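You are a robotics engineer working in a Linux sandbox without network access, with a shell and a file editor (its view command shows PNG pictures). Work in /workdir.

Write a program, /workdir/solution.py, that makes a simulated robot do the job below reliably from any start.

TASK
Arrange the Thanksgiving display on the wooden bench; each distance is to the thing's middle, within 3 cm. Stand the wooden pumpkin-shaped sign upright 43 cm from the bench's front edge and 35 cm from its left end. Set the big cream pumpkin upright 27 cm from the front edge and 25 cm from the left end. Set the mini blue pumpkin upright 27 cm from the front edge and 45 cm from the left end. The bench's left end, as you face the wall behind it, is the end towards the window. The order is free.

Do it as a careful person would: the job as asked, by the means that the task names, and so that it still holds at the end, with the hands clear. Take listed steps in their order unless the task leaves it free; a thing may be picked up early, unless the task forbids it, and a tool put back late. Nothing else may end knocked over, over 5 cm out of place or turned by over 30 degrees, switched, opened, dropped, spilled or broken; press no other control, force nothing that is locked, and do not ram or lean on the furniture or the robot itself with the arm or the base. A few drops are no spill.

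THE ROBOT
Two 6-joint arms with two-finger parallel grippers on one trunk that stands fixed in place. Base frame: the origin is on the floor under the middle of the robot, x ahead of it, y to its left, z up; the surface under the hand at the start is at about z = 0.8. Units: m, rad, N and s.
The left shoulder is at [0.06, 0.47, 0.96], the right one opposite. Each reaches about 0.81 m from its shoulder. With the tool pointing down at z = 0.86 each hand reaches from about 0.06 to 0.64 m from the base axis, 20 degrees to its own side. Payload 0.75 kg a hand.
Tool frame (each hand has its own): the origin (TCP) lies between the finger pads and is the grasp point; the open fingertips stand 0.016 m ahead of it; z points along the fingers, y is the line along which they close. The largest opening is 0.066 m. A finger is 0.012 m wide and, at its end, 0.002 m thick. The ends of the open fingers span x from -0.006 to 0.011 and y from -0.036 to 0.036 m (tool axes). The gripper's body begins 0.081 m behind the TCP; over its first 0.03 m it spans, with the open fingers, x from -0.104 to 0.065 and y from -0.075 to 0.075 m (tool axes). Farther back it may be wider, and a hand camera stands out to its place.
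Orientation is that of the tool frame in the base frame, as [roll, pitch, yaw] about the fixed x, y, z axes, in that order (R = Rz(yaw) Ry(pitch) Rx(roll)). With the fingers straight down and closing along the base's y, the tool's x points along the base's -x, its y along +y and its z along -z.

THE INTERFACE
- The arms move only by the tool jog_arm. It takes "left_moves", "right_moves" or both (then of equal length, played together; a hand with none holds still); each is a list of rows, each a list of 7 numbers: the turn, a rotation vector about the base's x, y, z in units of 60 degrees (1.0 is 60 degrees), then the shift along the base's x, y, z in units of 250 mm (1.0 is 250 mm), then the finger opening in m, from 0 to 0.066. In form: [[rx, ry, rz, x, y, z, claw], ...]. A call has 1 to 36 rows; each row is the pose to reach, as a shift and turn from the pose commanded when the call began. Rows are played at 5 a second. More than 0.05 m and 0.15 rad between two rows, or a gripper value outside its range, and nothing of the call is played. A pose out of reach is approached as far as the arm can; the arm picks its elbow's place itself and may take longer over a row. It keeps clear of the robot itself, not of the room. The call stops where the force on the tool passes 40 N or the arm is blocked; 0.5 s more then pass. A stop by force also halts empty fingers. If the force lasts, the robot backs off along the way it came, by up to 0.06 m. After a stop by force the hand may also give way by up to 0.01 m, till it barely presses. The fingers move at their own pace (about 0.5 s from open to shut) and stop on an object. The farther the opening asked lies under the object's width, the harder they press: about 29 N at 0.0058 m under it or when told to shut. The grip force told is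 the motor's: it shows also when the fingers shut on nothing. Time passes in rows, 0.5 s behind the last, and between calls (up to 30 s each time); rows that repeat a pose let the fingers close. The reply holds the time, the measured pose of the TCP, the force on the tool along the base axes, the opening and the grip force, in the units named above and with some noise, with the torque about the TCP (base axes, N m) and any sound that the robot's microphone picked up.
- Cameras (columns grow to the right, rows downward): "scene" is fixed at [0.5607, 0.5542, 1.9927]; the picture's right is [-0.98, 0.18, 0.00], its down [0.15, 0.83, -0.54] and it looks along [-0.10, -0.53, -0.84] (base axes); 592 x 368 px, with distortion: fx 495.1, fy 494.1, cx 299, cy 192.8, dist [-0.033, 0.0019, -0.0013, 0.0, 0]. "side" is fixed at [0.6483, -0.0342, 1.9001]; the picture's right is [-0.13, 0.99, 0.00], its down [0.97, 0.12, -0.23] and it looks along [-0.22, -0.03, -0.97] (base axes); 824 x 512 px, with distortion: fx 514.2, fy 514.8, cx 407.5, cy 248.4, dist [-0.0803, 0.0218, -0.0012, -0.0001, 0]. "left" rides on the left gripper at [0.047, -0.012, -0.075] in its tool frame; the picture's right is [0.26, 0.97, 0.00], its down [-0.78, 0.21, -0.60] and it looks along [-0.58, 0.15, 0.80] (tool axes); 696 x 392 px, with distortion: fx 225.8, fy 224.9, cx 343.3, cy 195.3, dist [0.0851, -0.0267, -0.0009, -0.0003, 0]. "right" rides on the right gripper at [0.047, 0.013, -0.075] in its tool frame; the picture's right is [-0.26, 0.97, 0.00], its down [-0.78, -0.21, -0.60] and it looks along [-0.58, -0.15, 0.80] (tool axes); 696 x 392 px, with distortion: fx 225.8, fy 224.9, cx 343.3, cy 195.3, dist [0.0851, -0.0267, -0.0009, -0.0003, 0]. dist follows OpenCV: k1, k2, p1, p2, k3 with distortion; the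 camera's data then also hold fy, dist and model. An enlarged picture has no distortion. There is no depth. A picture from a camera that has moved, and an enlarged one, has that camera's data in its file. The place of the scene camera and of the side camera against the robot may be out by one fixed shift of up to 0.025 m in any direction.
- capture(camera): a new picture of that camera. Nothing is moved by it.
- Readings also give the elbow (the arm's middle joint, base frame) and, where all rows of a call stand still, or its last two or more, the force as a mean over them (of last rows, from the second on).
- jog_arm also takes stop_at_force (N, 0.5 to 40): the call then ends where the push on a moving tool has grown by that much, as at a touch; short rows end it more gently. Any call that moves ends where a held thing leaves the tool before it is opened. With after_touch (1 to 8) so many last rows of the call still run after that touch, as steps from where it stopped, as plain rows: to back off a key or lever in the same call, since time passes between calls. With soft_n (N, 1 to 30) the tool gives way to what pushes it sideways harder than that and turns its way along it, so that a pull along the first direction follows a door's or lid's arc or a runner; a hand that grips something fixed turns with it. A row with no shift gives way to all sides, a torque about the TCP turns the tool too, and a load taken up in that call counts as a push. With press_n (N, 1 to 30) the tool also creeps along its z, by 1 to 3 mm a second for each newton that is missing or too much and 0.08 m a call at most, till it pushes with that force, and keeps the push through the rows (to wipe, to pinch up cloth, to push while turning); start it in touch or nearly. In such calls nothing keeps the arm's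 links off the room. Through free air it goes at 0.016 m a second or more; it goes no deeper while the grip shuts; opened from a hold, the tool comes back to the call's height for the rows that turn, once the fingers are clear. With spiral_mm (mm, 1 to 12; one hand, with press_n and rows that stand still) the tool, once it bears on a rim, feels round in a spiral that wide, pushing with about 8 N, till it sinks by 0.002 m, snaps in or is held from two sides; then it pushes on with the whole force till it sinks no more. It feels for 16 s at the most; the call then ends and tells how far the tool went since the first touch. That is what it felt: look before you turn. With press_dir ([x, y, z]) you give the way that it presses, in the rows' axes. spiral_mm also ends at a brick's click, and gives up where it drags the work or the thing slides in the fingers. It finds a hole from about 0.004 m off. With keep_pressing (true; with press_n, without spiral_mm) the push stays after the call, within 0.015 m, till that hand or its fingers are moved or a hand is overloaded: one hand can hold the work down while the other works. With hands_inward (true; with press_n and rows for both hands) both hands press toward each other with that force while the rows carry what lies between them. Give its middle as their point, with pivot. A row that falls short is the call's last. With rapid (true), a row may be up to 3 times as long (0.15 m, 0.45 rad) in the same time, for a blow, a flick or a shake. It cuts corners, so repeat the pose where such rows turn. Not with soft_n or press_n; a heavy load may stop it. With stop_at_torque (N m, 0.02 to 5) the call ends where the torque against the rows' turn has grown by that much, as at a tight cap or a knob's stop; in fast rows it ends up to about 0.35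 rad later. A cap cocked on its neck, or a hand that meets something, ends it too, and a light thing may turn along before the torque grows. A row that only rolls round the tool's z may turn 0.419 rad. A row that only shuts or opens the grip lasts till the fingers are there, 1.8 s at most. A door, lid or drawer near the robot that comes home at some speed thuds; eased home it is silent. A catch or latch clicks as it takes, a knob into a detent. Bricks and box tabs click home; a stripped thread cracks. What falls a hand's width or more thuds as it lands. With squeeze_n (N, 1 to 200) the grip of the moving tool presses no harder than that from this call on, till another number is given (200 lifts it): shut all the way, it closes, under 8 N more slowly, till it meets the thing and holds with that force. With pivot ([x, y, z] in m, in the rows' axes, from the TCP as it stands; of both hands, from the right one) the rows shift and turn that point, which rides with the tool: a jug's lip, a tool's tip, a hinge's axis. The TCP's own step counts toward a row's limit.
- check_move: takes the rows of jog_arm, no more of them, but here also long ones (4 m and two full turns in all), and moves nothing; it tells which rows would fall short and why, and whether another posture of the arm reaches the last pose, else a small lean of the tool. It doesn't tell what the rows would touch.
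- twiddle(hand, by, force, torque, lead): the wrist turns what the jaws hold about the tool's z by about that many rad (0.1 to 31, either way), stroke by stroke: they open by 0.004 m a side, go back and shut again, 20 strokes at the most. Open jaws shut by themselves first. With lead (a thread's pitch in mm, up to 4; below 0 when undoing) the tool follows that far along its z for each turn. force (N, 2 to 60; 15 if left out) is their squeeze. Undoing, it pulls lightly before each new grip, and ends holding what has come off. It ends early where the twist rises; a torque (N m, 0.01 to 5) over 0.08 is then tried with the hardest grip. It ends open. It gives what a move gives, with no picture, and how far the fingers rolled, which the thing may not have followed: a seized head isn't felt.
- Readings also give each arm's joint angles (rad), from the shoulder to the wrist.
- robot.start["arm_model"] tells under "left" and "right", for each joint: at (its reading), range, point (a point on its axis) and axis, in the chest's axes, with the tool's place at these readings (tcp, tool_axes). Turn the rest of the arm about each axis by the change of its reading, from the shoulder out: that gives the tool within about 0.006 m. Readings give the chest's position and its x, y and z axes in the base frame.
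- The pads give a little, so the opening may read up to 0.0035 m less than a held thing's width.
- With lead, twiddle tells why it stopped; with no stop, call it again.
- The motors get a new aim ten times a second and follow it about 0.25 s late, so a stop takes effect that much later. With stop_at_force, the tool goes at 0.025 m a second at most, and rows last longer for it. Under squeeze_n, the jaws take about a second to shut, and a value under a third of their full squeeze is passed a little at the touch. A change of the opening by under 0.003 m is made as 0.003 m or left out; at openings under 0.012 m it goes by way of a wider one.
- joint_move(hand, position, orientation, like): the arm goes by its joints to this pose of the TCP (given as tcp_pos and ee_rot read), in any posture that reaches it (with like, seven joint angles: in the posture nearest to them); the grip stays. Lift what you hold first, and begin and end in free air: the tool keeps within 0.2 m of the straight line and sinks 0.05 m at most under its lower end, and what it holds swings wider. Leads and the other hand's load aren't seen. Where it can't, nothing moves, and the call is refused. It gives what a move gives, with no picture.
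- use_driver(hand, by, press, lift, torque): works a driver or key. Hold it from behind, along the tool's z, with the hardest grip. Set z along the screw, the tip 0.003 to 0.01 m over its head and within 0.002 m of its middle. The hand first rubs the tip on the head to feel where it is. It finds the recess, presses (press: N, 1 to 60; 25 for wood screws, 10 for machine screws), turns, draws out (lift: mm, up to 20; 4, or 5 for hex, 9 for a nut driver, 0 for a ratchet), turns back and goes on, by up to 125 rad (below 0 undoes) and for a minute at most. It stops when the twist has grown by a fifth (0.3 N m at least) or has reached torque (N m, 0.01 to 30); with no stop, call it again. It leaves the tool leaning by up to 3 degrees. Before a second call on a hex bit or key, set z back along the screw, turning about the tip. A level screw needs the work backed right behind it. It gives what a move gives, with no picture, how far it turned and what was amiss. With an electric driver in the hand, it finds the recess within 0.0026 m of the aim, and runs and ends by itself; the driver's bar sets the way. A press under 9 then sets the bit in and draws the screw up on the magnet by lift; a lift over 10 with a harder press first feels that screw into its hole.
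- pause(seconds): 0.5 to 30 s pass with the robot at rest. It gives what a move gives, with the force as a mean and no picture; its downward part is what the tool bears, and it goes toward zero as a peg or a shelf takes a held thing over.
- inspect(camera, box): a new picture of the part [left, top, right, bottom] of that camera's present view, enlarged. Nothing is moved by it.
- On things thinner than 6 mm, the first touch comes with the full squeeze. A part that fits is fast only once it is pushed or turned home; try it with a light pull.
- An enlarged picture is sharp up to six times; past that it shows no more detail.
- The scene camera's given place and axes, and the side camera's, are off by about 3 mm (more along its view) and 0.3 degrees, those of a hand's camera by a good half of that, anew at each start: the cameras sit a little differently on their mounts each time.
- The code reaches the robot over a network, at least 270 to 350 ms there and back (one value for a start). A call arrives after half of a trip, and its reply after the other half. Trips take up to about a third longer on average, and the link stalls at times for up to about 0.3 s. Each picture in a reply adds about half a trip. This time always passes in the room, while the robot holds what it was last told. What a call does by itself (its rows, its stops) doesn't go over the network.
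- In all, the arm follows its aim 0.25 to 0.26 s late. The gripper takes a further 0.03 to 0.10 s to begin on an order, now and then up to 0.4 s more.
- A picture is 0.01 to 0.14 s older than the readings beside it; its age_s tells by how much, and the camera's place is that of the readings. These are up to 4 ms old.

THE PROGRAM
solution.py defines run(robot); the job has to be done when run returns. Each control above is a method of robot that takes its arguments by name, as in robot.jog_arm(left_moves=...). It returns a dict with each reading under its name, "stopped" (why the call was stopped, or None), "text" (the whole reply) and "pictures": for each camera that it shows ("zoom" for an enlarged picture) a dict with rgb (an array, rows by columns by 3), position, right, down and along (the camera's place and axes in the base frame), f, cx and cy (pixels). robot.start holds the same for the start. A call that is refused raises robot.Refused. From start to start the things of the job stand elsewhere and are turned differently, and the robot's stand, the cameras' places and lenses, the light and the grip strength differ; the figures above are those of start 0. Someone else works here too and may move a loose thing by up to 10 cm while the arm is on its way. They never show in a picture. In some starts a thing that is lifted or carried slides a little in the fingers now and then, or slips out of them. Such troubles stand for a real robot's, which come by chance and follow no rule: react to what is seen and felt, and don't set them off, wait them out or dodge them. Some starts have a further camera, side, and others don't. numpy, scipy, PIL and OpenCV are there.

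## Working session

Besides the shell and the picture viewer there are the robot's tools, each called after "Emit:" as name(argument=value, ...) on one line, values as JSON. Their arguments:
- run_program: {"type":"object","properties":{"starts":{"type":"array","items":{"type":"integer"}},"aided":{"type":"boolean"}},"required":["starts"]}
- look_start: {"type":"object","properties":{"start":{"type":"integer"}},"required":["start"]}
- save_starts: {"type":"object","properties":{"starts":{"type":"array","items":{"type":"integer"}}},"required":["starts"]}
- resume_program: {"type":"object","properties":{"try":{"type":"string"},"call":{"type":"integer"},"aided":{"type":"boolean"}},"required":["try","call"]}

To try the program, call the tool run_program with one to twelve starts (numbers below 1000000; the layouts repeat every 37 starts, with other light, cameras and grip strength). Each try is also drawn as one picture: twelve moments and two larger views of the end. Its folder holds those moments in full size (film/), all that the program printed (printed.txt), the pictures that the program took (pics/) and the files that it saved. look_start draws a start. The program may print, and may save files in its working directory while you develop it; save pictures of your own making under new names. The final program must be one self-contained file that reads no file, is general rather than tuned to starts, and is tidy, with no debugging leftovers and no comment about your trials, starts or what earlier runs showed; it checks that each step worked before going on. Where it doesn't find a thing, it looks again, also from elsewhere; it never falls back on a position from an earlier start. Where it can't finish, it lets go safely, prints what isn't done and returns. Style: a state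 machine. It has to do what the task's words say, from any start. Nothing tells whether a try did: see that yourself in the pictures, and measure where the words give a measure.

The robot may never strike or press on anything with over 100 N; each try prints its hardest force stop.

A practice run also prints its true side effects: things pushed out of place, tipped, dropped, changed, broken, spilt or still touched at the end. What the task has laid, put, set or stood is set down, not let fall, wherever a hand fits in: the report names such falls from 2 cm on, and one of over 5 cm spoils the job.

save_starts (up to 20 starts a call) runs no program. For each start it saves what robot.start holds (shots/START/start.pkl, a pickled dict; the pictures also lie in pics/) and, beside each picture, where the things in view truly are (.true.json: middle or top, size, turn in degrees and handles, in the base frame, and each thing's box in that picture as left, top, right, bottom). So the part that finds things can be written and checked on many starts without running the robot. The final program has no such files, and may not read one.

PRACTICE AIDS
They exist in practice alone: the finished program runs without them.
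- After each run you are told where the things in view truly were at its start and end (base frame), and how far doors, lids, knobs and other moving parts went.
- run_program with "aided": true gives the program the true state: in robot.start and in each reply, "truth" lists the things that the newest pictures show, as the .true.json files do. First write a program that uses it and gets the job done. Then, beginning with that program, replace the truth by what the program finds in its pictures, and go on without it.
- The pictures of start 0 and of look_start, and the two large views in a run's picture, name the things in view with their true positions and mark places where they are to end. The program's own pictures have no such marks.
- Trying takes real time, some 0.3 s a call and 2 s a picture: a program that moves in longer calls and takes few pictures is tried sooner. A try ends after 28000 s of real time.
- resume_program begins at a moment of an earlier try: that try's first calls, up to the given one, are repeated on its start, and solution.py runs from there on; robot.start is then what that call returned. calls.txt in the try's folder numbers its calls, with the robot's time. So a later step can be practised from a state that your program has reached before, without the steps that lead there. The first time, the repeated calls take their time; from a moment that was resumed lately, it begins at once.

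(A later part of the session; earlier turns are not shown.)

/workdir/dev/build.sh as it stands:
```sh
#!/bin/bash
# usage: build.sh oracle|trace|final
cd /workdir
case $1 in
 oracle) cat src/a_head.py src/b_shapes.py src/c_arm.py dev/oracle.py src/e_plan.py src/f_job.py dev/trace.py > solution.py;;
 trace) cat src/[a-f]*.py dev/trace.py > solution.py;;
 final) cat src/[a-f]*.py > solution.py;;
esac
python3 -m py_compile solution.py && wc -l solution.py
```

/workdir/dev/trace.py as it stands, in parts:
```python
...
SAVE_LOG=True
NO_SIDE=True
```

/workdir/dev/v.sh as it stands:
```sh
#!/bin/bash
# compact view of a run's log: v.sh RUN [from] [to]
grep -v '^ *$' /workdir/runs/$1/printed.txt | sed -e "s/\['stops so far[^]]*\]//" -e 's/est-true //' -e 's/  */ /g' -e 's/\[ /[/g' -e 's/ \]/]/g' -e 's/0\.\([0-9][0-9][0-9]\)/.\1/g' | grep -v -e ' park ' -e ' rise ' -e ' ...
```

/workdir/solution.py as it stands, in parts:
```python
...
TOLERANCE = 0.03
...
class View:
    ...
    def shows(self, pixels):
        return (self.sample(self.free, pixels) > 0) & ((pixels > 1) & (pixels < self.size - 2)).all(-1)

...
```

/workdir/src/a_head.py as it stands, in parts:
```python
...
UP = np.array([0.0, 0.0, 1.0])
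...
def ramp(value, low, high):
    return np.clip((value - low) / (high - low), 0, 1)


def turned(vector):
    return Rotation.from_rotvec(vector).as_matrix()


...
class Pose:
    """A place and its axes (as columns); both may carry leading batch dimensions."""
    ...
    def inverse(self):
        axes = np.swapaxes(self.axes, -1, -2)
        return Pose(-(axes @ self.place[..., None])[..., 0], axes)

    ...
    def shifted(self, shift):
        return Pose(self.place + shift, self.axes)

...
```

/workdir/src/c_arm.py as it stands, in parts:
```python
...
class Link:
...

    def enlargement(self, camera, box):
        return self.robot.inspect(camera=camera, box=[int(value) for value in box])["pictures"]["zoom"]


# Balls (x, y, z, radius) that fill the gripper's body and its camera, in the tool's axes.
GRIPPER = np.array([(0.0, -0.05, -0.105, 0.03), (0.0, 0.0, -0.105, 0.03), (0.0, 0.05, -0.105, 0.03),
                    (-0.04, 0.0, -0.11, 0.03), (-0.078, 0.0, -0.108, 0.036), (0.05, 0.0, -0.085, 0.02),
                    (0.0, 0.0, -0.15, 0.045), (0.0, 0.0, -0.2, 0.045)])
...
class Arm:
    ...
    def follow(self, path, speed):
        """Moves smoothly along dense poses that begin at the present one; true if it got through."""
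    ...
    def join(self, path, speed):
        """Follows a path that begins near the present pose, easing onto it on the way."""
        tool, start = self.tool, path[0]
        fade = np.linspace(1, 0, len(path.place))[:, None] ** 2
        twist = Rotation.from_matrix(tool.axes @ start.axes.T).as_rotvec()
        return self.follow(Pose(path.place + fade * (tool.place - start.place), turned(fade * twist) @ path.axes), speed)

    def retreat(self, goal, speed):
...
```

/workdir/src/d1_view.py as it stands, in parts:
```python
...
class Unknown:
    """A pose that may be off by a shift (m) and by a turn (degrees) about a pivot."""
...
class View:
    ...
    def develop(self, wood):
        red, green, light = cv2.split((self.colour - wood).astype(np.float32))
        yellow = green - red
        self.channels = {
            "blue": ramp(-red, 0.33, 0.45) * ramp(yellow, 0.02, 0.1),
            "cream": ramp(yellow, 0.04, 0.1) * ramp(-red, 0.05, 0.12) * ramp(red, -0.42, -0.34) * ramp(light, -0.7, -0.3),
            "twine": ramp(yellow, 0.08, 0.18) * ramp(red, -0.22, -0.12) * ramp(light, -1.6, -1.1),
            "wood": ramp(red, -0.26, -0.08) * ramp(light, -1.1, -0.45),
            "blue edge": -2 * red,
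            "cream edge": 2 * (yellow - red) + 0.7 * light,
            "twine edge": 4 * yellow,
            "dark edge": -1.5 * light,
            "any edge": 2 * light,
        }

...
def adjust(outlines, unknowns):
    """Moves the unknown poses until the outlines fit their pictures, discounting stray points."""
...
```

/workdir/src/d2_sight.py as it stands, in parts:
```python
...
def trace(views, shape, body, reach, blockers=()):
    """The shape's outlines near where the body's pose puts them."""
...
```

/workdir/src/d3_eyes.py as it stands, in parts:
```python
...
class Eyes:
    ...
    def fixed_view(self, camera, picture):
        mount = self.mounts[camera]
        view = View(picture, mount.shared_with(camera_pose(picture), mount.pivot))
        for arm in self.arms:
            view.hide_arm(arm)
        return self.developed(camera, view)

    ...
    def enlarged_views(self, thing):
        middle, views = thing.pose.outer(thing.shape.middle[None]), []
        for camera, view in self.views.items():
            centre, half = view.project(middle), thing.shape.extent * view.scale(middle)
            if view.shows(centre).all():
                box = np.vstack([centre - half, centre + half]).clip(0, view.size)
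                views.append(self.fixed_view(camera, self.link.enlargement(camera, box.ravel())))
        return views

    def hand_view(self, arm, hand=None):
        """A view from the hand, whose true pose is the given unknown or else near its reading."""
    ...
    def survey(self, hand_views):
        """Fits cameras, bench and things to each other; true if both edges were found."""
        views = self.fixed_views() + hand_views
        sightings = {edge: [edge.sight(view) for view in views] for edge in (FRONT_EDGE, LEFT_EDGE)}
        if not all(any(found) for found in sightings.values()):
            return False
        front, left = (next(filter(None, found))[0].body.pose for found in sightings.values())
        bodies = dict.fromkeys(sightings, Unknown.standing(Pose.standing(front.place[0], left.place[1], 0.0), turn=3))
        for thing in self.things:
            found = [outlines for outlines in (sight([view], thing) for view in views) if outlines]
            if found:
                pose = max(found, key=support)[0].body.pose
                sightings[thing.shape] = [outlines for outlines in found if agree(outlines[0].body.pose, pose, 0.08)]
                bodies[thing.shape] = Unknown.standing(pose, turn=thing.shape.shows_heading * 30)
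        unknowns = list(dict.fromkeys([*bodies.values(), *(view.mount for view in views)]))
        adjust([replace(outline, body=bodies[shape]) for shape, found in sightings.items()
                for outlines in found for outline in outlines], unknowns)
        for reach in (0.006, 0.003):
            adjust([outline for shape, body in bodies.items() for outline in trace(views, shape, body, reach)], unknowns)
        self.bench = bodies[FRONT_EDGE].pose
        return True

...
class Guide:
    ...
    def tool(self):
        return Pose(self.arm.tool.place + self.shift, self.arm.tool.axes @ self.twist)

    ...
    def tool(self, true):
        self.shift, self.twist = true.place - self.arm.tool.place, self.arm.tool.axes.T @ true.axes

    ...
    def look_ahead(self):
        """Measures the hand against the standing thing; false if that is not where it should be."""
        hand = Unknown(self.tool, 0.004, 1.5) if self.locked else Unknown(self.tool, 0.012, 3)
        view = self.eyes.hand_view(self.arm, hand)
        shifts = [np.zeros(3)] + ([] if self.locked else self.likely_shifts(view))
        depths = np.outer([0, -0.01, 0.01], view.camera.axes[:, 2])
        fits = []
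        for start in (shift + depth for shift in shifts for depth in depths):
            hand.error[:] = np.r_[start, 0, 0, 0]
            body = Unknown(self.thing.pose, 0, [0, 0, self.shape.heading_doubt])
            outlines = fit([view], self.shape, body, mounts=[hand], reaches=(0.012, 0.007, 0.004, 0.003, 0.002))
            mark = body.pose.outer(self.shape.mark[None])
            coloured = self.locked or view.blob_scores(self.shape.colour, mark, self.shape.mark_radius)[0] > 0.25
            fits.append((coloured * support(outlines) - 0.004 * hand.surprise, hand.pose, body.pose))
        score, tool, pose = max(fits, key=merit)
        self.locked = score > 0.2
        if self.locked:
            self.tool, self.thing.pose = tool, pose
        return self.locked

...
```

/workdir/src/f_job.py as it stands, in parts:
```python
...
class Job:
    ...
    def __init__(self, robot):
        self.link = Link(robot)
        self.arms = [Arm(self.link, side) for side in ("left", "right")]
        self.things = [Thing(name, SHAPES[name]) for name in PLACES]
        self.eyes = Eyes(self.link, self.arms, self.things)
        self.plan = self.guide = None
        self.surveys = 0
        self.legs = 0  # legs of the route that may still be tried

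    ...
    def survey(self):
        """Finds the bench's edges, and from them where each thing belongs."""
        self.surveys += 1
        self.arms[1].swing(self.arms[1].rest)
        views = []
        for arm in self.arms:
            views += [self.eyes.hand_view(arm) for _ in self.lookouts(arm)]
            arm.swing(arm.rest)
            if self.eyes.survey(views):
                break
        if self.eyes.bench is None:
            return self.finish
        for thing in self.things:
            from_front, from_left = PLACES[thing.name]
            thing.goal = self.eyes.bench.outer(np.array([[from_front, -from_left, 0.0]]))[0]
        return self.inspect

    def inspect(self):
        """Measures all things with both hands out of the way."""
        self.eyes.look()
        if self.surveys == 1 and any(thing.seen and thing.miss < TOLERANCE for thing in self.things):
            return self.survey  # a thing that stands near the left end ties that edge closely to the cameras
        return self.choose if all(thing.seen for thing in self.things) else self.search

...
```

Emit:
run_program(starts=[3007,3004,3016,3010,3013,3019], aided=true)

```text
start 3007: the program ran to its end; ended at 415 s after 206 calls; force stops 0; side effects: none; picture: runs/023_start3007/film.png
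truly, at the start (base frame, m): wooden pumpkin sign middle [0.566, -0.191, 0.922], turned 0.0 degrees; decorating bench middle [0.666, -0.64, 0.4], turned 0.0 degrees; cream pumpkin middle [0.284, 0.002, 0.856], turned -137.0 degrees; mini pumpkin middle [0.301, -0.153, 0.83], turned 162.0 degrees; tall foam gourd middle [0.35, -1.0, 0.869], turned 0.0 degrees; middle bench drawer middle [0.407, -0.64, 0.669], slid to 0.0 (shut 0.0, open 0.36); left bench drawer middle [0.407, -0.027, 0.669], slid to 0.0 (shut 0.0, open 0.36); tall foam gourd middle [0.35, -1.151, 0.869], turned 0.0 degrees; fabric maple leaf middle [0.515, -1.063, 0.8], its own corners [[0.556, -1.049, 0.8], [0.478, -1.039, 0.8], [0.469, -1.083, 0.8], [0.554, -1.094, 0.8]], 100% lying open
truly, at the end (base frame, m): wooden pumpkin sign middle [0.639, 0.014, 0.922], turned 10.0 degrees; decorating bench middle [0.666, -0.64, 0.4], turned 0.0 degrees; cream pumpkin middle [0.471, 0.121, 0.856], turned -134.0 degrees; mini pumpkin middle [0.475, -0.082, 0.83], turned 163.0 degrees
truly, parts that move: middle bench drawer slides from 0 (shut) to 360 (open) mm: 0 at the start, 0 to 0 on the way, 0 at the end; left bench drawer slides from 0 (shut) to 360 (open) mm: 0 at the start, 0 to 0 on the way, 0 at the end
































































































































































































































































































































































































































































































































































































































































































































































































































































































































































































































































































































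






























































































































































































































































































































































































































































































































































































































































































































































































































































































































































































































































































































































































































































































































































































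END cream [1 1] t0 wooden [ 9 -6] t1 mini [ 5 -2] t0 tries [1, 2, 1]

start 3004: the program ran to its end; ended at 413 s after 212 calls; force stops 0; side effects: none; picture: runs/023_start3004/film.png
truly, at the start (base frame, m): wooden pumpkin sign middle [0.589, -0.39, 0.922], turned 0.0 degrees; decorating bench middle [0.666, -0.69, 0.4], turned 0.0 degrees; cream pumpkin middle [0.369, -0.18, 0.856], turned 27.0 degrees; mini pumpkin middle [0.346, -0.396, 0.83], turned 138.0 degrees; left bench drawer middle [0.407, -0.077, 0.669], slid to 0.0 (shut 0.0, open 0.36)
truly, at the end (base frame, m): wooden pumpkin sign middle [0.63, -0.03, 0.922], turned 65.0 degrees; decorating bench middle [0.666, -0.69, 0.4], turned 0.0 degrees; cream pumpkin middle [0.47, 0.068, 0.856], turned 32.0 degrees; mini pumpkin middle [0.471, -0.131, 0.83], turned 133.0 degrees
truly, parts that move: left bench drawer slides from 0 (shut) to 360 (open) mm: 0 at the start, 0 to 0 on the way, 0 at the end; lantern door turns from 0 (shut) to 120 (open) degrees: 0 at the start, 0 to 0 on the way, 0 at the end; middle bench drawer slides from 0 (shut) to 360 (open) mm: 0 at the start, 0 to 0 on the way, 0 at the end









































































































































































































































































































































































































































































































































































































































































































































































































































































































































































































































































































































































































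





















































































































































































































































































































































































































































































































































































































































































































































































































































































































































































































































































































































































































































































































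END cream [ 0 -2] t0 wooden [0 0] t1 mini [ 1 -1] t0 tries [2, 1, 1]

start 3016: the program ran to its end; ended at 315 s after 149 calls; force stops 1, the hardest at 40 N; side effects: none; picture: runs/023_start3016/film.png
truly, at the start (base frame, m): wooden pumpkin sign middle [0.602, -0.142, 0.922], turned 0.0 degrees; decorating bench middle [0.666, -0.69, 0.4], turned 0.0 degrees; cream pumpkin middle [0.352, 0.053, 0.856], turned -89.0 degrees; mini pumpkin middle [0.362, -0.097, 0.83], turned 36.0 degrees; left bench drawer middle [0.407, -0.077, 0.669], slid to 0.0 (shut 0.0, open 0.36)
truly, at the end (base frame, m): wooden pumpkin sign middle [0.633, -0.041, 0.922], turned 19.0 degrees; decorating bench middle [0.666, -0.69, 0.4], turned 0.0 degrees; cream pumpkin middle [0.46, 0.062, 0.856], turned -114.0 degrees; mini pumpkin middle [0.469, -0.136, 0.83], turned 51.0 degrees
truly, parts that move: left bench drawer slides from 0 (shut) to 360 (open) mm: 0 at the start, 0 to 0 on the way, 0 at the end





































































































































































































































































































































































































































































































































































































































































































































































































































































































































































































































































































































































































































































































































































































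



















































































































































































































































































































































































































































































































































































































































































































































































































































































































































































































































































































END cream [-10  -8] t0 wooden [  3 -11] t1 mini [-1 -6] t0 tries [1, 1, 1]

start 3010: the program ran to its end; ended at 473 s after 239 calls; force stops 0; side effects: none; picture: runs/023_start3010/film.png
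truly, at the start (base frame, m): wooden pumpkin sign middle [0.607, -0.316, 0.922], turned 0.0 degrees; decorating bench middle [0.666, -0.64, 0.4], turned 0.0 degrees; cream pumpkin middle [0.346, -0.139, 0.856], turned 12.0 degrees; mini pumpkin middle [0.334, -0.276, 0.83], turned 101.0 degrees; tall foam gourd middle [0.35, -1.0, 0.869], turned 0.0 degrees; left bench drawer middle [0.407, -0.027, 0.669], slid to 0.0 (shut 0.0, open 0.36)
truly, at the end (base frame, m): wooden pumpkin sign middle [0.633, 0.01, 0.922], turned 16.0 degrees; decorating bench middle [0.666, -0.64, 0.4], turned 0.0 degrees; cream pumpkin middle [0.476, 0.124, 0.856], turned 18.0 degrees; mini pumpkin middle [0.471, -0.084, 0.83], turned 102.0 degrees
truly, parts that move: left bench drawer slides from 0 (shut) to 360 (open) mm: 0 at the start, 0 to 0 on the way, 0 at the end; middle bench drawer slides from 0 (shut) to 360 (open) mm: 0 at the start, 0 to 0 on the way, 0 at the end; lantern door turns from 0 (shut) to 120 (open) degrees: 0 at the start, 0 to 0 on the way, 0 at the end




























































































































































































































































































































































































































































































































































































































































































































































































































































































































































































































































































































































































































































































































































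
































































































































































































































































































































































































































































































































































































































































































































































































































































































































































































































































































































































END cream [6 4] t0 wooden [  3 -10] t1 mini [ 1 -4] t0 tries [2, 2, 1]

start 3013: the program ran to its end; ended at 430 s after 206 calls; force stops 0; side effects: none; picture: runs/023_start3013/film.png
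truly, at the start (base frame, m): wooden pumpkin sign middle [0.515, -0.19, 0.922], turned 0.0 degrees; decorating bench middle [0.666, -0.64, 0.4], turned 0.0 degrees; cream pumpkin middle [0.271, -0.013, 0.856], turned -172.0 degrees; mini pumpkin middle [0.287, -0.171, 0.83], turned 51.0 degrees; left bench drawer middle [0.407, -0.027, 0.669], slid to 0.0 (shut 0.0, open 0.36)
truly, at the end (base frame, m): wooden pumpkin sign middle [0.63, 0.009, 0.922], turned 15.0 degrees; decorating bench middle [0.666, -0.64, 0.4], turned 0.0 degrees; cream pumpkin middle [0.469, 0.118, 0.856], turned -164.0 degrees; mini pumpkin middle [0.475, -0.081, 0.83], turned 56.0 degrees
truly, parts that move: left bench drawer slides from 0 (shut) to 360 (open) mm: 0 at the start, 0 to 0 on the way, 0 at the end; middle bench drawer slides from 0 (shut) to 360 (open) mm: 0 at the start, 0 to 0 on the way, 0 at the end




































































































































































































































































































































































































































































































































































































































































































































































































































































































































































































































































































































































































































































































































































































































































































































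






















































































































































































































































































































































































































































































































































































































































































































































































































































































































































































END cream [-1 -2] t0 wooden [  0 -11] t1 mini [ 5 -1] t0 tries [1, 2, 1]

start 3019: the program ran to its end; ended at 387 s after 201 calls; force stops 0; side effects: none; picture: runs/023_start3019/film.png
truly, at the start (base frame, m): wooden pumpkin sign middle [0.583, -0.153, 0.922], turned 0.0 degrees; decorating bench middle [0.666, -0.64, 0.4], turned 0.0 degrees; cream pumpkin middle [0.372, 0.023, 0.856], turned -175.0 degrees; mini pumpkin middle [0.374, -0.162, 0.83], turned -72.0 degrees; tall foam gourd middle [0.35, -1.0, 0.869], turned 0.0 degrees
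truly, at the end (base frame, m): wooden pumpkin sign middle [0.627, 0.008, 0.922], turned 15.0 degrees; decorating bench middle [0.666, -0.64, 0.4], turned 0.0 degrees; cream pumpkin middle [0.471, 0.121, 0.856], turned -170.0 degrees; mini pumpkin middle [0.469, -0.087, 0.83], turned -71.0 degrees


















































































































































































































































































































































































































































































































































































































































































































































































































































































































































































































































































































































































































































































































































































































































































































































































































































































































































































































































































































































































































































































































































































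










































































































































































































































































































































END cream [1 1] t0 wooden [ -3 -12] t1 mini [-1 -7] t0 tries [1, 2, 1]
```

```bash
cd /workdir; for d in runs/023*; do echo $d; grep '     survey' $d/printed.txt; done; python3 dev/sum.py 023; python3 dev/stops.py 023
```

```text
runs/023_start3004
     survey True [0.204 0.314] -0.4 L0.32 errs  c[0 2] w[1 3] m[1 0]
     survey True [0.204 0.311] -0.6 L0.32 errs  c[-2  4] w[4 7] m[ 2 -1]
runs/023_start3007
     survey True [0.202 0.36 ] 0.0 L0.37 errs  c[-1  0] w[1 3] m[0 1]
     survey True [0.204 0.359] -0.4 L0.37 errs  c[-4  2] w[0 6] m[-2  2]
runs/023_start3010
     survey True [0.201 0.374] -0.2 L0.37 errs  c[1 1] w[3 3] m[3 1]
     survey True [0.205 0.368] -0.6 L0.37 errs  c[-4  4] w[0 8] m[1 4]
runs/023_start3013
     survey True [0.202 0.364] 0.0 L0.37 errs  c[1 1] w[1 1] m[ 0 -2]
     survey True [0.202 0.363] -0.2 L0.37 errs  c[0 2] w[0 3] m[0 0]
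runs/023_start3016
     survey True [0.193 0.3  ] -0.9 L0.32 errs  c[-1  5] w[2 5] m[1 3]
     survey True [0.197 0.289] -0.9 L0.32 errs  c[-1  7] w[1 7] m[0 5]
runs/023_start3019
     survey True [0.203 0.368] -0.8 L0.37 errs  c[1 2] w[3 2] m[2 0]
     survey True [0.204 0.363] -1.0 L0.37 errs  c[0 5] w[2 5] m[2 3]
023_start3004 ['END cream [ 0 -2] t0 wooden [0 0] t1 mini [ 1 -1] t0 tries [2, 1, 1]'] ['413s']
    cream right RELAY 63 az -245>-245 rel 0 D 0.482 yaw 115 w12 F10  z 11..13 dz 2..3 tilt 1/0 sup 0.52 0.37 slid 3 n5 
    cream left fin 63 az -63>-58 rel -180 D 0.507 yaw 122 w12 F20  z 14..16 dz -1..1 tilt 1/0 sup 0.48 0.19 slid 3 n6 
    wooden right fin 32 az -33>32 rel -33 D 0.554 yaw 65 w22 F22  z 0..14 dz 1..5 tilt 3/3 sup 0.38 0.36 slid 5 n11 
    mini right fin 72 az 60>55 rel 60 D 0.469 yaw -5 w58 F8  z 11..16 dz 0..2 tilt 2/2 sup 0.60 0.42 slid 2 n8 
023_start3007 ['END cream [1 1] t0 wooden [ 9 -6] t1 mini [ 5 -2] t0 tries [1, 2, 1]'] ['414s']
    cream left fin 63 az -49>-44 rel 0 D 0.477 yaw -44 w12 F20  z 12..15 dz 0..1 tilt 2/1 sup 0.53 0.61 slid 3 n7 
    wooden right RELAY 38 az 22>22 rel 21 D 0.479 yaw 0 w22 F16  z 10..13 dz 1..1 tilt 1/0 sup 0.45 0.48 slid 3 n5  UNSEEN
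    wooden left fin 20 az -40>-30 rel -40 D 0.556 yaw 10 w22 F24  z 11..16 dz -1..1 tilt 5/0 sup 0.36 0.31 slid 3 n9  UNSEEN
    mini right fin 63 az -0>-0 rel 0 D 0.497 yaw -0 w55 F10  z 10..18 dz -1..0 tilt 1/1 sup 0.64 0.00 slid 2 n6 
023_start3010 ['END cream [6 4] t0 wooden [  3 -10] t1 mini [ 1 -4] t0 tries [2, 2, 1]'] ['472s']
    cream left fin 45 az -62>-87 rel -180 D 0.522 yaw 93 w4 F18   ENDS@take UNSEEN
    cream left fin 45 az -77>-82 rel -170 D 0.530 yaw 88 w12 F22  z 9..14 dz 1..3 tilt 2/1 sup 0.46 0.05 slid 4 n8  UNSEEN
    wooden right RELAY 44 az -8>-8 rel -8 D 0.494 yaw -0 w22 F12  z 13..16 dz -3..1 tilt 2/1 sup 0.35 0.50 slid 1 n7 
    wooden left fin 20 az -40>-25 rel -40 D 0.557 yaw 15 w22 F19  z 11..21 dz -2..2 tilt 3/1 sup 0.33 0.37 slid 4 n9 
    mini right fin 63 az -10>-5 rel -10 D 0.509 yaw 5 w56 F15  z 11..17 dz -1..0 tilt 1/0 sup 0.64 0.19 slid 2 n7 
023_start3013 ['END cream [-1 -2] t0 wooden [  0 -11] t1 mini [ 5 -1] t0 tries [1, 2, 1]'] ['429s']
    cream left fin 63 az -72>-67 rel 0 D 0.484 yaw -67 w12 F19  z 12..17 dz -2..0 tilt 1/0 sup 0.48 0.30 slid 2 n7 
    wooden right RELAY 44 az 9>24 rel 8 D 0.486 yaw 16 w22 F18  z 8..17 dz 0..1 tilt 2/0 sup 0.44 0.60 slid 2 n6  SEARCH
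    wooden left fin 26 az -38>-38 rel -54 D 0.561 yaw 16 w22 F25  z 13..18 dz -2..-1 tilt 5/1 sup 0.54 0.32 slid 2 n7 
    mini right fin 63 az -10>-5 rel -10 D 0.507 yaw 5 w57 F18  z 14..15 dz -1..0 tilt 2/2 sup 0.66 0.00 slid 1 n6 
023_start3016 ['END cream [-10  -8] t0 wooden [  3 -11] t1 mini [-1 -6] t0 tries [1, 1, 1]'] ['314s']
    cream left fin 63 az 2>-23 rel 0 D 0.519 yaw -23 w12 F19  z 2..10 dz 0..9 tilt 4/3 sup 0.55 0.43 slid 8 n6 
    wooden right fin 38 az 21>41 rel 21 D 0.559 yaw 20 w22 F34  z 12..15 dz -1..1 tilt 1/0 sup 0.40 0.54 slid 2 n6  FORCE
    mini right fin 72 az -260>-245 rel 100 D 0.496 yaw 15 w55 F18  z 14..14 dz 0..0 tilt 1/0 sup 0.45 0.00 slid 1 n5 
023_start3019 ['END cream [1 1] t0 wooden [ -3 -12] t1 mini [-1 -7] t0 tries [1, 2, 1]'] ['386s']
    cream left fin 63 az -87>-82 rel 0 D 0.496 yaw -82 w12 F16  z 12..17 dz 0..1 tilt 1/0 sup 0.47 0.25 slid 2 n5 
    wooden right RELAY 38 az 21>36 rel 21 D 0.525 yaw 14 w22 F17  z 12..16 dz -1..1 tilt 1/1 sup 0.47 0.51 slid 3 n7 
    wooden left fin 20 az -27>-27 rel -40 D 0.558 yaw 14 w18 F22  z 2..14 dz 0..5 tilt 4/1 sup 0.41 0.47 slid 5 n9 
    mini right fin 72 az -0>-0 rel 0 D 0.515 yaw -0 w56 F17  z 12..15 dz 0..1 tilt 1/0 sup 0.65 0.00 slid 1 n5 
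616 Counter({('set_down', 'wooden'): 1})
Counter()
wooden in  0.4:0/1 0.48:0/6 0.5:0/0 0.52:0/1 0.535:0/1 0.55:0/2 0.565:1/2
wooden out  0.4:0/13 0.48:0/7 0.5:0/11 0.52:0/8 0.535:0/6 0.55:0/6 0.565:0/4
wooden flat  0.4:0/6 0.48:0/5 0.5:0/1 0.52:0/5 0.535:0/0 0.55:0/14 0.565:0/9
cream in  0.4:0/5 0.48:0/5 0.5:0/1 0.52:0/1 0.535:0/0 0.55:0/0 0.565:0/0
cream out  0.4:0/11 0.48:0/7 0.5:0/3 0.52:0/0 0.535:0/0 0.55:0/0 0.565:0/0
cream flat  0.4:0/16 0.48:0/14 0.5:0/4 0.52:0/1 0.535:0/0 0.55:0/0 0.565:0/0
- in  0.4:0/36 0.48:0/12 0.5:0/20 0.52:0/20 0.535:0/3 0.55:0/26 0.565:0/5
- out  0.4:0/38 0.48:0/32 0.5:0/16 0.52:0/18 0.535:0/13 0.55:0/24 0.565:0/0
- flat  0.4:0/59 0.48:0/9 0.5:0/15 0.52:0/3 0.535:0/4 0.55:0/5 0.565:0/2
Counter({('023_start3016', 'right'): 1})
```

View /workdir/runs/023_start3004/film.png

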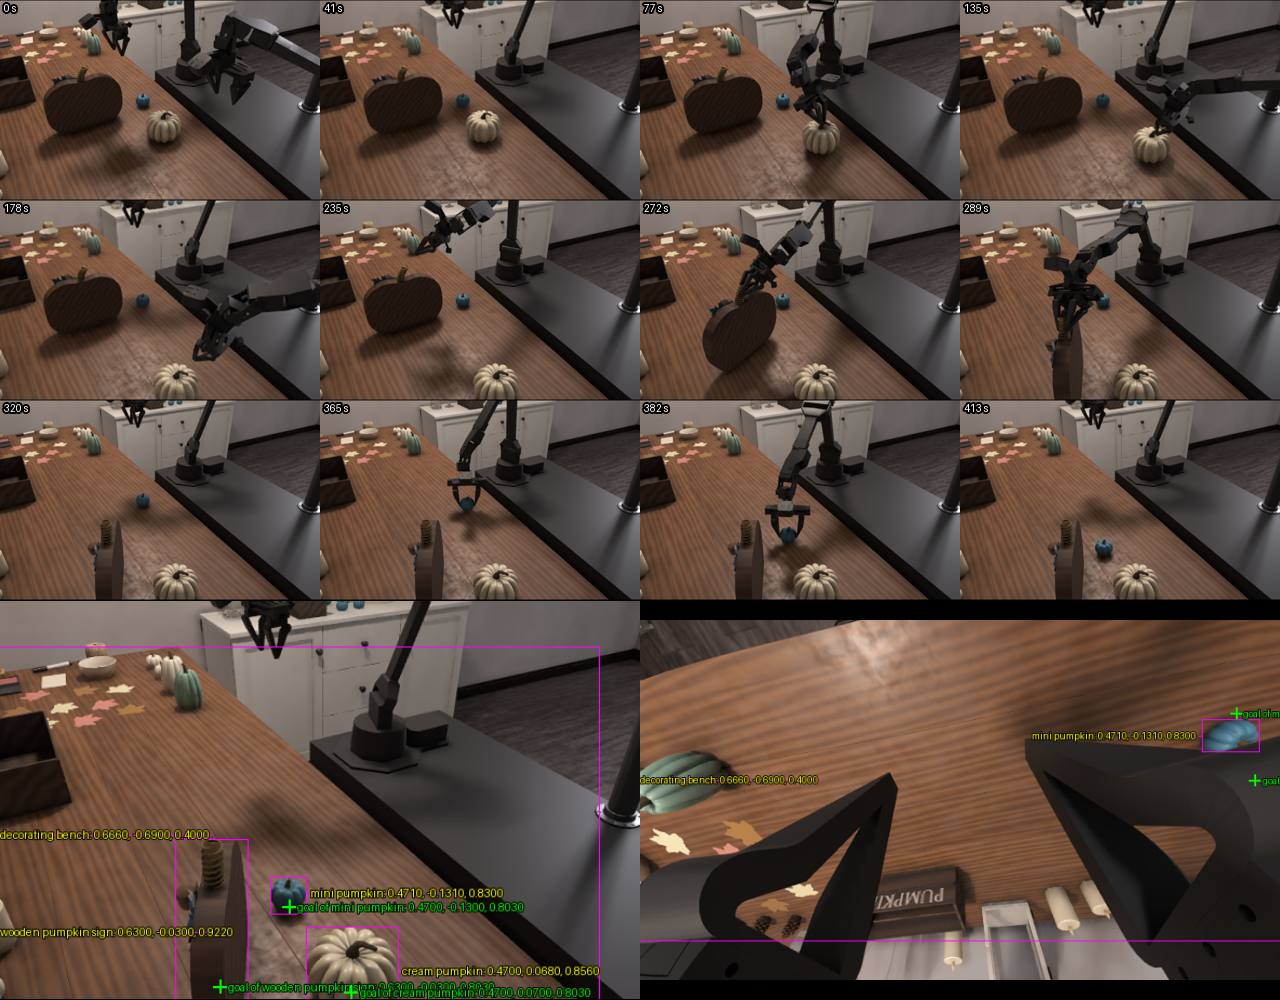

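```bash
cd /workdir; python3 - <<'E'
import re
def sub(f,a,b):
    s=open(f).read(); assert s.count(a)==1,(f,a,s.count(a)); open(f,'w').write(s.replace(a,b))
f='src/f_job.py'
sub(f,"        self.surveys = 0\n","")
sub(f,"        self.surveys += 1\n","")
sub(f,"""        if self.surveys == 1 and any(thing.seen and thing.miss < TOLERANCE for thing in self.things):
            return self.survey  # a thing that stands near the left end ties that edge closely to the cameras
""","")
f='src/c_arm.py'
sub(f,'''    def enlargement(self, camera, box):
        return self.robot.inspect(camera=camera, box=[int(value) for value in box])["pictures"]["zoom"]
''','''    def enlargement(self, camera, box):
        """The enlarged picture, or None if it was refused."""
        try:
            return self.robot.inspect(camera=camera, box=[int(value) for value in box])["pictures"]["zoom"]
        except self.robot.Refused:
            return None
''')
f='src/d3_eyes.py'
sub(f,'''            if view.shows(centre).all():
                box = np.vstack([centre - half, centre + half]).clip(0, view.size)
                views.append(self.fixed_view(camera, self.link.enlargement(camera, box.ravel())))
''','''            box = np.vstack([centre - half, centre + half]).clip(0, view.size)
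            picture = view.shows(centre).all() and self.link.enlargement(camera, box.ravel())
            if picture:
                views.append(self.fixed_view(camera, picture))
''')
E
dev/build.sh final; awk 'length>120{print FILENAME": "FNR": "length}' src/*.py; python3 -m pyflakes solution.py 2>&1 | head; grep -n "best_heading\|replace\|itemgetter\|Slerp\|field" solution.py | head -20; dev/v.sh 023_start3016 | grep -n -B12 -A12 'passed its limit'
```

```text
1422 solution.py
src/c_arm.py: 159: 121
src/d1_view.py: 110: 122
src/d3_eyes.py: 82: 121
src/d3_eyes.py: 196: 123
python3.13: No module named pyflakes
8:from dataclasses import dataclass, field, replace
9:from operator import itemgetter
13:from scipy.spatial.transform import Rotation, Slerp
105:        return Pose(self.place + t[:, None] * (other.place - self.place), Slerp([0, 1], ends)(t).as_matrix())
283:    plans: list = field(default_factory=list)  # all that were begun for it
731:merit = itemgetter(0)
768:def best_heading(views, shape, mark, headings, blockers=()):
921:        adjust([replace(outline, body=bodies[shape]) for shape, found in sightings.items()
949:        adjust([replace(outline, body=Unknown(pose, 0, 0)) for outlines, pose in known for outline in outlines or []
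965:        yaw = thing.pose.yaw if shape.shows_heading else best_heading(views, shape, mark, ALL_ROUND, blockers).yaw
63-86 181s take R [.591 -0.13 1.022] w21.7 F3 Fz-0 
64-87 183s lift R [0.59 -0.13 1.031] w21.7 F16 Fz-2 [wooden [0.6 -.146 .931] y-1 t1]
65- load 0.47 0.62 E [-9 -31 0] [-2. 0.5 -0.2] [-9 -31 0] yaw 1 z 9/9 tilt 1/1 grip [-10 0 222] slid 1 
66-90 187s carry R [.591 -.127 1.037] w21.7 F14 Fz-5 [wooden [.602 -0.14 .936] y-1 t1]
67- load 0.44 0.65 E [-10 -32 0] [-2.3 0.7 -0.2] [-9 -32 -1] yaw -1 z 13/14 tilt 1/1 grip [-11 -1 224] slid 2 
68-93 191s carry R [.597 -.099 1.038] w21.7 F11 Fz-3 [wooden [.609 -.111 .937] y10 t0]
69- load 0.50 0.61 E [-10 -31 0] [-2.4 0.5 -0.] [-11 -31 0] yaw -0 z 15/15 tilt 0/0 grip [-10 0 222] slid 1 
70-96 195s carry R [.608 -.065 1.038] w21.7 F7 Fz-7 [wooden [.621 -.076 .936] y15 t1]
71- load 0.48 0.58 E [-9 -31 0] [-2.6 0.2 -0.2] [-11 -31 1] yaw 0 z 15/14 tilt 0/1 grip [-9 0 222] slid 1 
72-99 199s carry R [.617 -.028 1.036] w21.7 F7 Fz-5 [wooden [.631 -.038 .934] y19 t1]
73- load 0.47 0.56 E [-8 -30 -1] [-2.4 -0.5 -0.3] [-10 -30 1] yaw 1 z 13/12 tilt 1/1 grip [-10 0 223] slid 1 
74-102 202s set_down R [.618 -.028 1.026] w21.7 F9 Fz-8 [wooden [.633 -.038 .925] y19 t1]
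75:103 204s set_down R [.617 -.029 1.024] w21.7 F24 Fz-7 stopped in row 4 (right hand): the force on the tool passed its limit at 40 N (the reading [wooden [.632 -.039 .922]
76-104 206s set_down R [.617 -.027 1.024] w21.7 F34 Fz1 [wooden [.633 -.037 .923] y19 t0]
77- load 0.40 0.54 E [-9 -30 -1] [-2.9 -0.7 -0.2] [-10 -31 0] yaw 0 z 1/1 tilt 1/0 grip [-9 0 223] slid 1 
78-107 209s set_down R [.617 -.027 1.023] w21.7 F34 Fz3 
79-108 212s release R [.617 -.029 1.025] w56.0 F19 Fz-0 [wooden [.633 -.041 .922] y19 t1]
80-109 217s withdraw R [.557 -.071 1.1] w56.0 F17 Fz5 
81- study mini pumpkin 0.73 [-10 -29 0] yaw -66 z -0/0 tilt 0/0
82-PLAN mini pumpkin right final=True pitch 72 az -260>-245 rel 100 D .496 to [.459 -.165] yaw 15
83-113 240s approach R [0.3 -0.56 1.106] w65.8 F2 Fz-2 
84-114 246s approach R [.358 -.154 1.096] w65.8 F3 Fz-0 
85-116 251s approach R [.355 -.155 .914] w65.8 F3 Fz-1 
86- ahead True 0.74 E [-8 -27 1] [-2.5 0.7 0.3] [-9 -28 0] yaw -66 z -0/0 tilt 0/0 off [-25. -15.4 100.5]
87-119 256s align R [.363 -.116 .873] w65.8 F3 Fz-2 
```

```bash
cd /workdir; python3 - <<'E'
def sub(f,a,b):
    s=open(f).read(); assert s.count(a)==1,(f,a,s.count(a)); open(f,'w').write(s.replace(a,b))
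sub('src/c_arm.py','''        twist = Rotation.from_matrix(tool.axes @ start.axes.T).as_rotvec()
        return self.follow(Pose(path.place + fade * (tool.place - start.place), turned(fade * twist) @ path.axes), speed)
''','''        shift, twist = tool.place - start.place, Rotation.from_matrix(tool.axes @ start.axes.T).as_rotvec()
        return self.follow(Pose(path.place + fade * shift, turned(fade * twist) @ path.axes), speed)
''')
sub('src/d1_view.py','''        yellow = green - red
        self.channels = {''','''        yellow = green - red
        pale = ramp(-red, 0.05, 0.12) * ramp(red, -0.42, -0.34)
        self.channels = {''')
sub('src/d1_view.py','''ramp(yellow, 0.04, 0.1) * ramp(-red, 0.05, 0.12) * ramp(red, -0.42, -0.34) * ramp(light, -0.7, -0.3),''','''ramp(yellow, 0.04, 0.1) * pale * ramp(light, -0.7, -0.3),''')
sub('src/d3_eyes.py','''            adjust([outline for shape, body in bodies.items() for outline in trace(views, shape, body, reach)], unknowns)
''','''            outlines = [outline for shape, body in bodies.items() for outline in trace(views, shape, body, reach)]
            adjust(outlines, unknowns)
''')
sub('src/d3_eyes.py','''        fits = []
        for drop in (0, 0.007, 0.014):
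            body = Unknown((self.tool @ self.taken.inverse()).shifted(-drop * UP), 0.003 + drop / 3, lean, self.tool.place)
''','''        unslid, fits = self.tool @ self.taken.inverse(), []
        for drop in (0, 0.007, 0.014):
            body = Unknown(unslid.shifted(-drop * UP), 0.003 + drop / 3, lean, self.tool.place)
''')
E
sed -i 's/^NO_SIDE=True/NO_SIDE=False/' dev/trace.py; dev/build.sh trace; awk 'length>120{print FILENAME": "FNR": "length}' src/*.py; df -h /workdir | tail -1; du -sh runs
```

```text
1510 solution.py
/dev/vda        252G   12G   70G  15% /
9.6G	runs
```

Emit:
run_program(starts=[3100,3101,3102,3103,3104,3105,3106,3107,3108,3109,3110,3111], aided=true)

```text
start 3100: the program ran to its end; ended at 1032 s after 489 calls; force stops 0; side effects: thankful sign tipped; picture: runs/024_start3100/film.png
truly, at the start (base frame, m): wooden pumpkin sign middle [0.541, -0.201, 0.922], turned 0.0 degrees; decorating bench middle [0.666, -0.64, 0.4], turned 0.0 degrees; cream pumpkin middle [0.271, -0.007, 0.856], turned 33.0 degrees; mini pumpkin middle [0.304, -0.166, 0.83], turned 106.0 degrees; left bench drawer middle [0.407, -0.027, 0.669], slid to 0.0 (shut 0.0, open 0.36)
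truly, at the end (base frame, m): wooden pumpkin sign middle [0.456, 0.065, 0.891], turned 4.0 degrees; decorating bench middle [0.666, -0.64, 0.4], turned 0.0 degrees; cream pumpkin middle [0.469, 0.15, 0.856], turned 42.0 degrees; mini pumpkin middle [0.462, -0.079, 0.83], turned 119.0 degrees
truly, parts that move: left bench drawer slides from 0 (shut) to 360 (open) mm: 0 at the start, 0 to 0 on the way, 0 at the end





















































































































































































































































































































































































































































































































































































































































































































































































































































































































































































































































































































































































































































































































































































































































































































































































































































































































































































































































































































































































































































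

































































































































































































































































































































































































































































END cream [-1 30] t0 wooden [-174   45] t59 mini [-8  1] t0 tries [1, 16, 1]

start 3101: the program ran to its end; ended at 379 s after 214 calls; force stops 0; side effects: none; picture: runs/024_start3101/film.png
truly, at the start (base frame, m): wooden pumpkin sign middle [0.643, -0.146, 0.922], turned 0.0 degrees; decorating bench middle [0.666, -0.64, 0.4], turned 0.0 degrees; cream pumpkin middle [0.386, -0.012, 0.856], turned -77.0 degrees; mini pumpkin middle [0.357, -0.153, 0.83], turned -61.0 degrees
truly, at the end (base frame, m): wooden pumpkin sign middle [0.631, 0.016, 0.922], turned 13.0 degrees; decorating bench middle [0.666, -0.64, 0.4], turned 0.0 degrees; cream pumpkin middle [0.471, 0.119, 0.856], turned -87.0 degrees; mini pumpkin middle [0.471, -0.081, 0.83], turned -61.0 degrees



































































































































































































































































































































































































































































































































































































































































































































































































































































































































































































































































































































































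

























































































































































































































































































































































































































































































































































































































































































































































































































































































































































































































































































































































































































































































































































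END cream [ 1 -1] t0 wooden [ 1 -4] t1 mini [ 1 -1] t0 tries [1, 2, 1]

start 3102: the program ran to its end; ended at 416 s after 234 calls; force stops 0; side effects: none; picture: runs/024_start3102/film.png
truly, at the start (base frame, m): wooden pumpkin sign middle [0.568, -0.211, 0.922], turned 0.0 degrees; decorating bench middle [0.666, -0.64, 0.4], turned 0.0 degrees; cream pumpkin middle [0.329, -0.061, 0.856], turned -24.0 degrees; mini pumpkin middle [0.352, -0.196, 0.83], turned 112.0 degrees; tall foam gourd middle [0.35, -1.0, 0.869], turned 0.0 degrees
truly, at the end (base frame, m): wooden pumpkin sign middle [0.629, 0.014, 0.922], turned 14.0 degrees; decorating bench middle [0.666, -0.64, 0.4], turned 0.0 degrees; cream pumpkin middle [0.471, 0.118, 0.856], turned 11.0 degrees; mini pumpkin middle [0.471, -0.078, 0.83], turned 112.0 degrees












































































































































































































































































































































































































































































































































































































































































































































































































































































































































































































































































































































































































































































































































































































































































































































































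


















































































































































































































































































































































































































































































































































































































































































































































































































































































































































END cream [ 1 -2] t0 wooden [-1 -6] t1 mini [1 2] t0 tries [1, 2, 1]

start 3103: the program ran to its end; ended at 426 s after 243 calls; force stops 0; side effects: none; picture: runs/024_start3103/film.png
truly, at the start (base frame, m): wooden pumpkin sign middle [0.603, -0.145, 0.922], turned 0.0 degrees; decorating bench middle [0.666, -0.54, 0.4], turned 0.0 degrees; cream pumpkin middle [0.353, 0.028, 0.856], turned -60.0 degrees; mini pumpkin middle [0.367, -0.154, 0.83], turned 163.0 degrees; left bench drawer middle [0.407, 0.073, 0.669], slid to 0.0 (shut 0.0, open 0.36)
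truly, at the end (base frame, m): wooden pumpkin sign middle [0.628, 0.115, 0.922], turned 13.0 degrees; decorating bench middle [0.666, -0.54, 0.4], turned 0.0 degrees; cream pumpkin middle [0.47, 0.217, 0.856], turned -74.0 degrees; mini pumpkin middle [0.47, 0.029, 0.83], turned 134.0 degrees; tall foam gourd middle [0.35, -0.9, 0.869], turned 0.0 degrees
truly, parts that move: left bench drawer slides from 0 (shut) to 360 (open) mm: 0 at the start, 0 to 0 on the way, 0 at the end





















































































































































































































































































































































































































































































































































































































































































































































































































































































































































































































































































































































































































































































































































































































































































































































































































































































































































































































































































































































































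









































































































































































































































































































































































































































































































































END cream [ 0 -3] t0 wooden [-2 -5] t1 mini [0 9] t0 tries [2, 2, 1]

start 3104: the program ran to its end; ended at 390 s after 224 calls; force stops 0; side effects: none; picture: runs/024_start3104/film.png
truly, at the start (base frame, m): wooden pumpkin sign middle [0.633, -0.175, 0.922], turned 0.0 degrees; decorating bench middle [0.666, -0.64, 0.4], turned 0.0 degrees; cream pumpkin middle [0.374, 0.036, 0.856], turned -119.0 degrees; mini pumpkin middle [0.352, -0.16, 0.83], turned 74.0 degrees
truly, at the end (base frame, m): wooden pumpkin sign middle [0.63, 0.019, 0.922], turned 14.0 degrees; decorating bench middle [0.666, -0.64, 0.4], turned 0.0 degrees; cream pumpkin middle [0.468, 0.123, 0.856], turned -125.0 degrees; mini pumpkin middle [0.469, -0.083, 0.83], turned 74.0 degrees






































































































































































































































































































































































































































































































































































































































































































































































































































































































































































































































































































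






















































































































































































































































































































































































































































































































































































































































































































































































































































































































































































































































































































































































































































































































































































































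END cream [-2  3] t0 wooden [ 0 -1] t1 mini [-1 -3] t0 tries [1, 2, 1]

start 3105: the program ran to its end; ended at 628 s after 341 calls; force stops 0; side effects: none; picture: runs/024_start3105/film.png
truly, at the start (base frame, m): wooden pumpkin sign middle [0.575, -0.309, 0.922], turned 0.0 degrees; decorating bench middle [0.666, -0.59, 0.4], turned 0.0 degrees; cream pumpkin middle [0.351, -0.101, 0.856], turned -146.0 degrees; mini pumpkin middle [0.365, -0.292, 0.83], turned -153.0 degrees
truly, at the end (base frame, m): wooden pumpkin sign middle [0.628, 0.064, 0.922], turned 18.0 degrees; decorating bench middle [0.666, -0.59, 0.4], turned 0.0 degrees; cream pumpkin middle [0.468, 0.169, 0.856], turned -133.0 degrees; mini pumpkin middle [0.469, -0.023, 0.83], turned -158.0 degrees
truly, parts that move: lantern door turns from 0 (shut) to 120 (open) degrees: 0 at the start, 0 to 0 on the way, 0 at the end







































































































































































































































































































































































































































































































































































































































































































































































































































































































































































































































































































































































































































































































































































































































































































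





















































































































































































































































































































































































































































































































































































































































































































































































































































































































































































































END cream [-2 -1] t0 wooden [-2 -6] t1 mini [-1  7] t0 tries [3, 3, 1]

start 3106: the program ran to its end; ended at 489 s after 295 calls; force stops 13, the hardest at 40 N; side effects: none; picture: runs/024_start3106/film.png
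truly, at the start (base frame, m): wooden pumpkin sign middle [0.66, -0.085, 0.922], turned 0.0 degrees; decorating bench middle [0.666, -0.64, 0.4], turned 0.0 degrees; cream pumpkin middle [0.346, 0.117, 0.856], turned -68.0 degrees; mini pumpkin middle [0.367, -0.076, 0.83], turned -23.0 degrees
truly, at the end (base frame, m): wooden pumpkin sign middle [0.623, 0.018, 0.922], turned 26.0 degrees; decorating bench middle [0.666, -0.64, 0.4], turned 0.0 degrees; cream pumpkin middle [0.471, 0.123, 0.856], turned -18.0 degrees; mini pumpkin middle [0.47, -0.08, 0.83], turned -12.0 degrees







































































































































































































































































































































































































































































































































































































































































































































































































































































































































































































































































































































































































































































































































































































































































































































































































































































































































































































































































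

























































































































































































































































































































































































































































































































































































































































END cream [1 3] t0 wooden [-7 -2] t1 mini [0 0] t0 tries [2, 2, 1]

start 3107: the program ran to its end; ended at 477 s after 265 calls; force stops 0; side effects: none; picture: runs/024_start3107/film.png
truly, at the start (base frame, m): wooden pumpkin sign middle [0.601, -0.184, 0.922], turned 0.0 degrees; decorating bench middle [0.666, -0.59, 0.4], turned 0.0 degrees; cream pumpkin middle [0.38, 0.008, 0.856], turned -126.0 degrees; mini pumpkin middle [0.345, -0.181, 0.83], turned -163.0 degrees; tall foam gourd middle [0.35, -0.95, 0.869], turned 0.0 degrees; tall foam gourd middle [0.35, -1.101, 0.869], turned 0.0 degrees; fabric maple leaf middle [0.515, -1.013, 0.8], its own corners [[0.556, -0.999, 0.8], [0.478, -0.989, 0.8], [0.469, -1.033, 0.8], [0.554, -1.044, 0.8]], 100% lying open
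truly, at the end (base frame, m): wooden pumpkin sign middle [0.627, 0.064, 0.922], turned 13.0 degrees; decorating bench middle [0.666, -0.59, 0.4], turned 0.0 degrees; cream pumpkin middle [0.468, 0.172, 0.856], turned -128.0 degrees; mini pumpkin middle [0.471, -0.033, 0.83], turned -143.0 degrees; middle bench drawer middle [0.407, -0.59, 0.669], slid to 0.0 (shut 0.0, open 0.36)
truly, parts that move: middle bench drawer slides from 0 (shut) to 360 (open) mm: 0 at the start, 0 to 0 on the way, 0 at the end

























































































































































































































































































































































































































































































































































































































































































































































































































































































































































































































































































































































































































































































































































































































































































































































































































































































































































































































































































































































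



































































































































































































































































































































































































































































































































































END cream [-2  2] t0 wooden [-3 -6] t1 mini [ 1 -3] t0 tries [2, 2, 1]

start 3108: the program ran to its end; ended at 430 s after 246 calls; force stops 0; side effects: none; picture: runs/024_start3108/film.png
truly, at the start (base frame, m): wooden pumpkin sign middle [0.653, -0.275, 0.922], turned 0.0 degrees; decorating bench middle [0.666, -0.64, 0.4], turned 0.0 degrees; cream pumpkin middle [0.335, -0.121, 0.856], turned -134.0 degrees; mini pumpkin middle [0.347, -0.266, 0.83], turned 69.0 degrees; left bench drawer middle [0.407, -0.027, 0.669], slid to 0.0 (shut 0.0, open 0.36)
truly, at the end (base frame, m): wooden pumpkin sign middle [0.632, 0.011, 0.922], turned 15.0 degrees; decorating bench middle [0.666, -0.64, 0.4], turned 0.0 degrees; cream pumpkin middle [0.466, 0.12, 0.856], turned -110.0 degrees; mini pumpkin middle [0.472, -0.08, 0.83], turned 75.0 degrees
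truly, parts that move: left bench drawer slides from 0 (shut) to 360 (open) mm: 0 at the start, 0 to 0 on the way, 0 at the end; lantern door turns from 0 (shut) to 120 (open) degrees: 0 at the start, 0 to 0 on the way, 0 at the end; middle bench drawer slides from 0 (shut) to 360 (open) mm: 0 at the start, 0 to 0 on the way, 0 at the end










































































































































































































































































































































































































































































































































































































































































































































































































































































































































































































































































































































































































































































































































































































































































































































































































































































































































































































































































































































































































































































































































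




















































































































































































































































































































































































END cream [-4  0] t0 wooden [ 2 -9] t1 mini [2 0] t0 tries [1, 2, 1]

start 3109: the program ran to its end; ended at 419 s after 239 calls; force stops 0; side effects: none; picture: runs/024_start3109/film.png
truly, at the start (base frame, m): wooden pumpkin sign middle [0.637, -0.164, 0.922], turned 0.0 degrees; decorating bench middle [0.666, -0.54, 0.4], turned 0.0 degrees; cream pumpkin middle [0.321, 0.02, 0.856], turned -36.0 degrees; mini pumpkin middle [0.34, -0.174, 0.83], turned 137.0 degrees; tall foam gourd middle [0.35, -0.9, 0.869], turned 0.0 degrees; tall foam gourd middle [0.35, -1.051, 0.869], turned 0.0 degrees; fabric maple leaf middle [0.515, -0.963, 0.8], its own corners [[0.556, -0.949, 0.8], [0.478, -0.939, 0.8], [0.469, -0.983, 0.8], [0.554, -0.994, 0.8]], 100% lying open; left bench drawer middle [0.407, 0.073, 0.669], slid to 0.0 (shut 0.0, open 0.36)
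truly, at the end (base frame, m): wooden pumpkin sign middle [0.629, 0.116, 0.922], turned 14.0 degrees; decorating bench middle [0.666, -0.54, 0.4], turned 0.0 degrees; cream pumpkin middle [0.469, 0.219, 0.856], turned -26.0 degrees; mini pumpkin middle [0.479, 0.02, 0.83], turned 167.0 degrees; tall foam gourd middle [0.35, -0.9, 0.869], turned 0.0 degrees
truly, parts that move: left bench drawer slides from 0 (shut) to 360 (open) mm: 0 at the start, 0 to 0 on the way, 0 at the end; lantern door turns from 0 (shut) to 120 (open) degrees: 0 at the start, 0 to 0 on the way, 0 at the end











































































































































































































































































































































































































































































































































































































































































































































































































































































































































































































































































































































































































































































































































































































































































































































































































































































































































































































































































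



















































































































































































































































































































































































































































































































































































































































END cream [-1 -1] t0 wooden [-1 -4] t1 mini [9 0] t0 tries [1, 2, 1]

start 3110: the program ran to its end; ended at 403 s after 240 calls; force stops 2, the hardest at 40 N; side effects: none; picture: runs/024_start3110/film.png
truly, at the start (base frame, m): wooden pumpkin sign middle [0.647, -0.174, 0.922], turned 0.0 degrees; decorating bench middle [0.666, -0.64, 0.4], turned 0.0 degrees; cream pumpkin middle [0.392, 0.014, 0.856], turned -117.0 degrees; mini pumpkin middle [0.412, -0.137, 0.83], turned -171.0 degrees; tall foam gourd middle [0.35, -1.0, 0.869], turned 0.0 degrees; left bench drawer middle [0.407, -0.027, 0.669], slid to 0.0 (shut 0.0, open 0.36)
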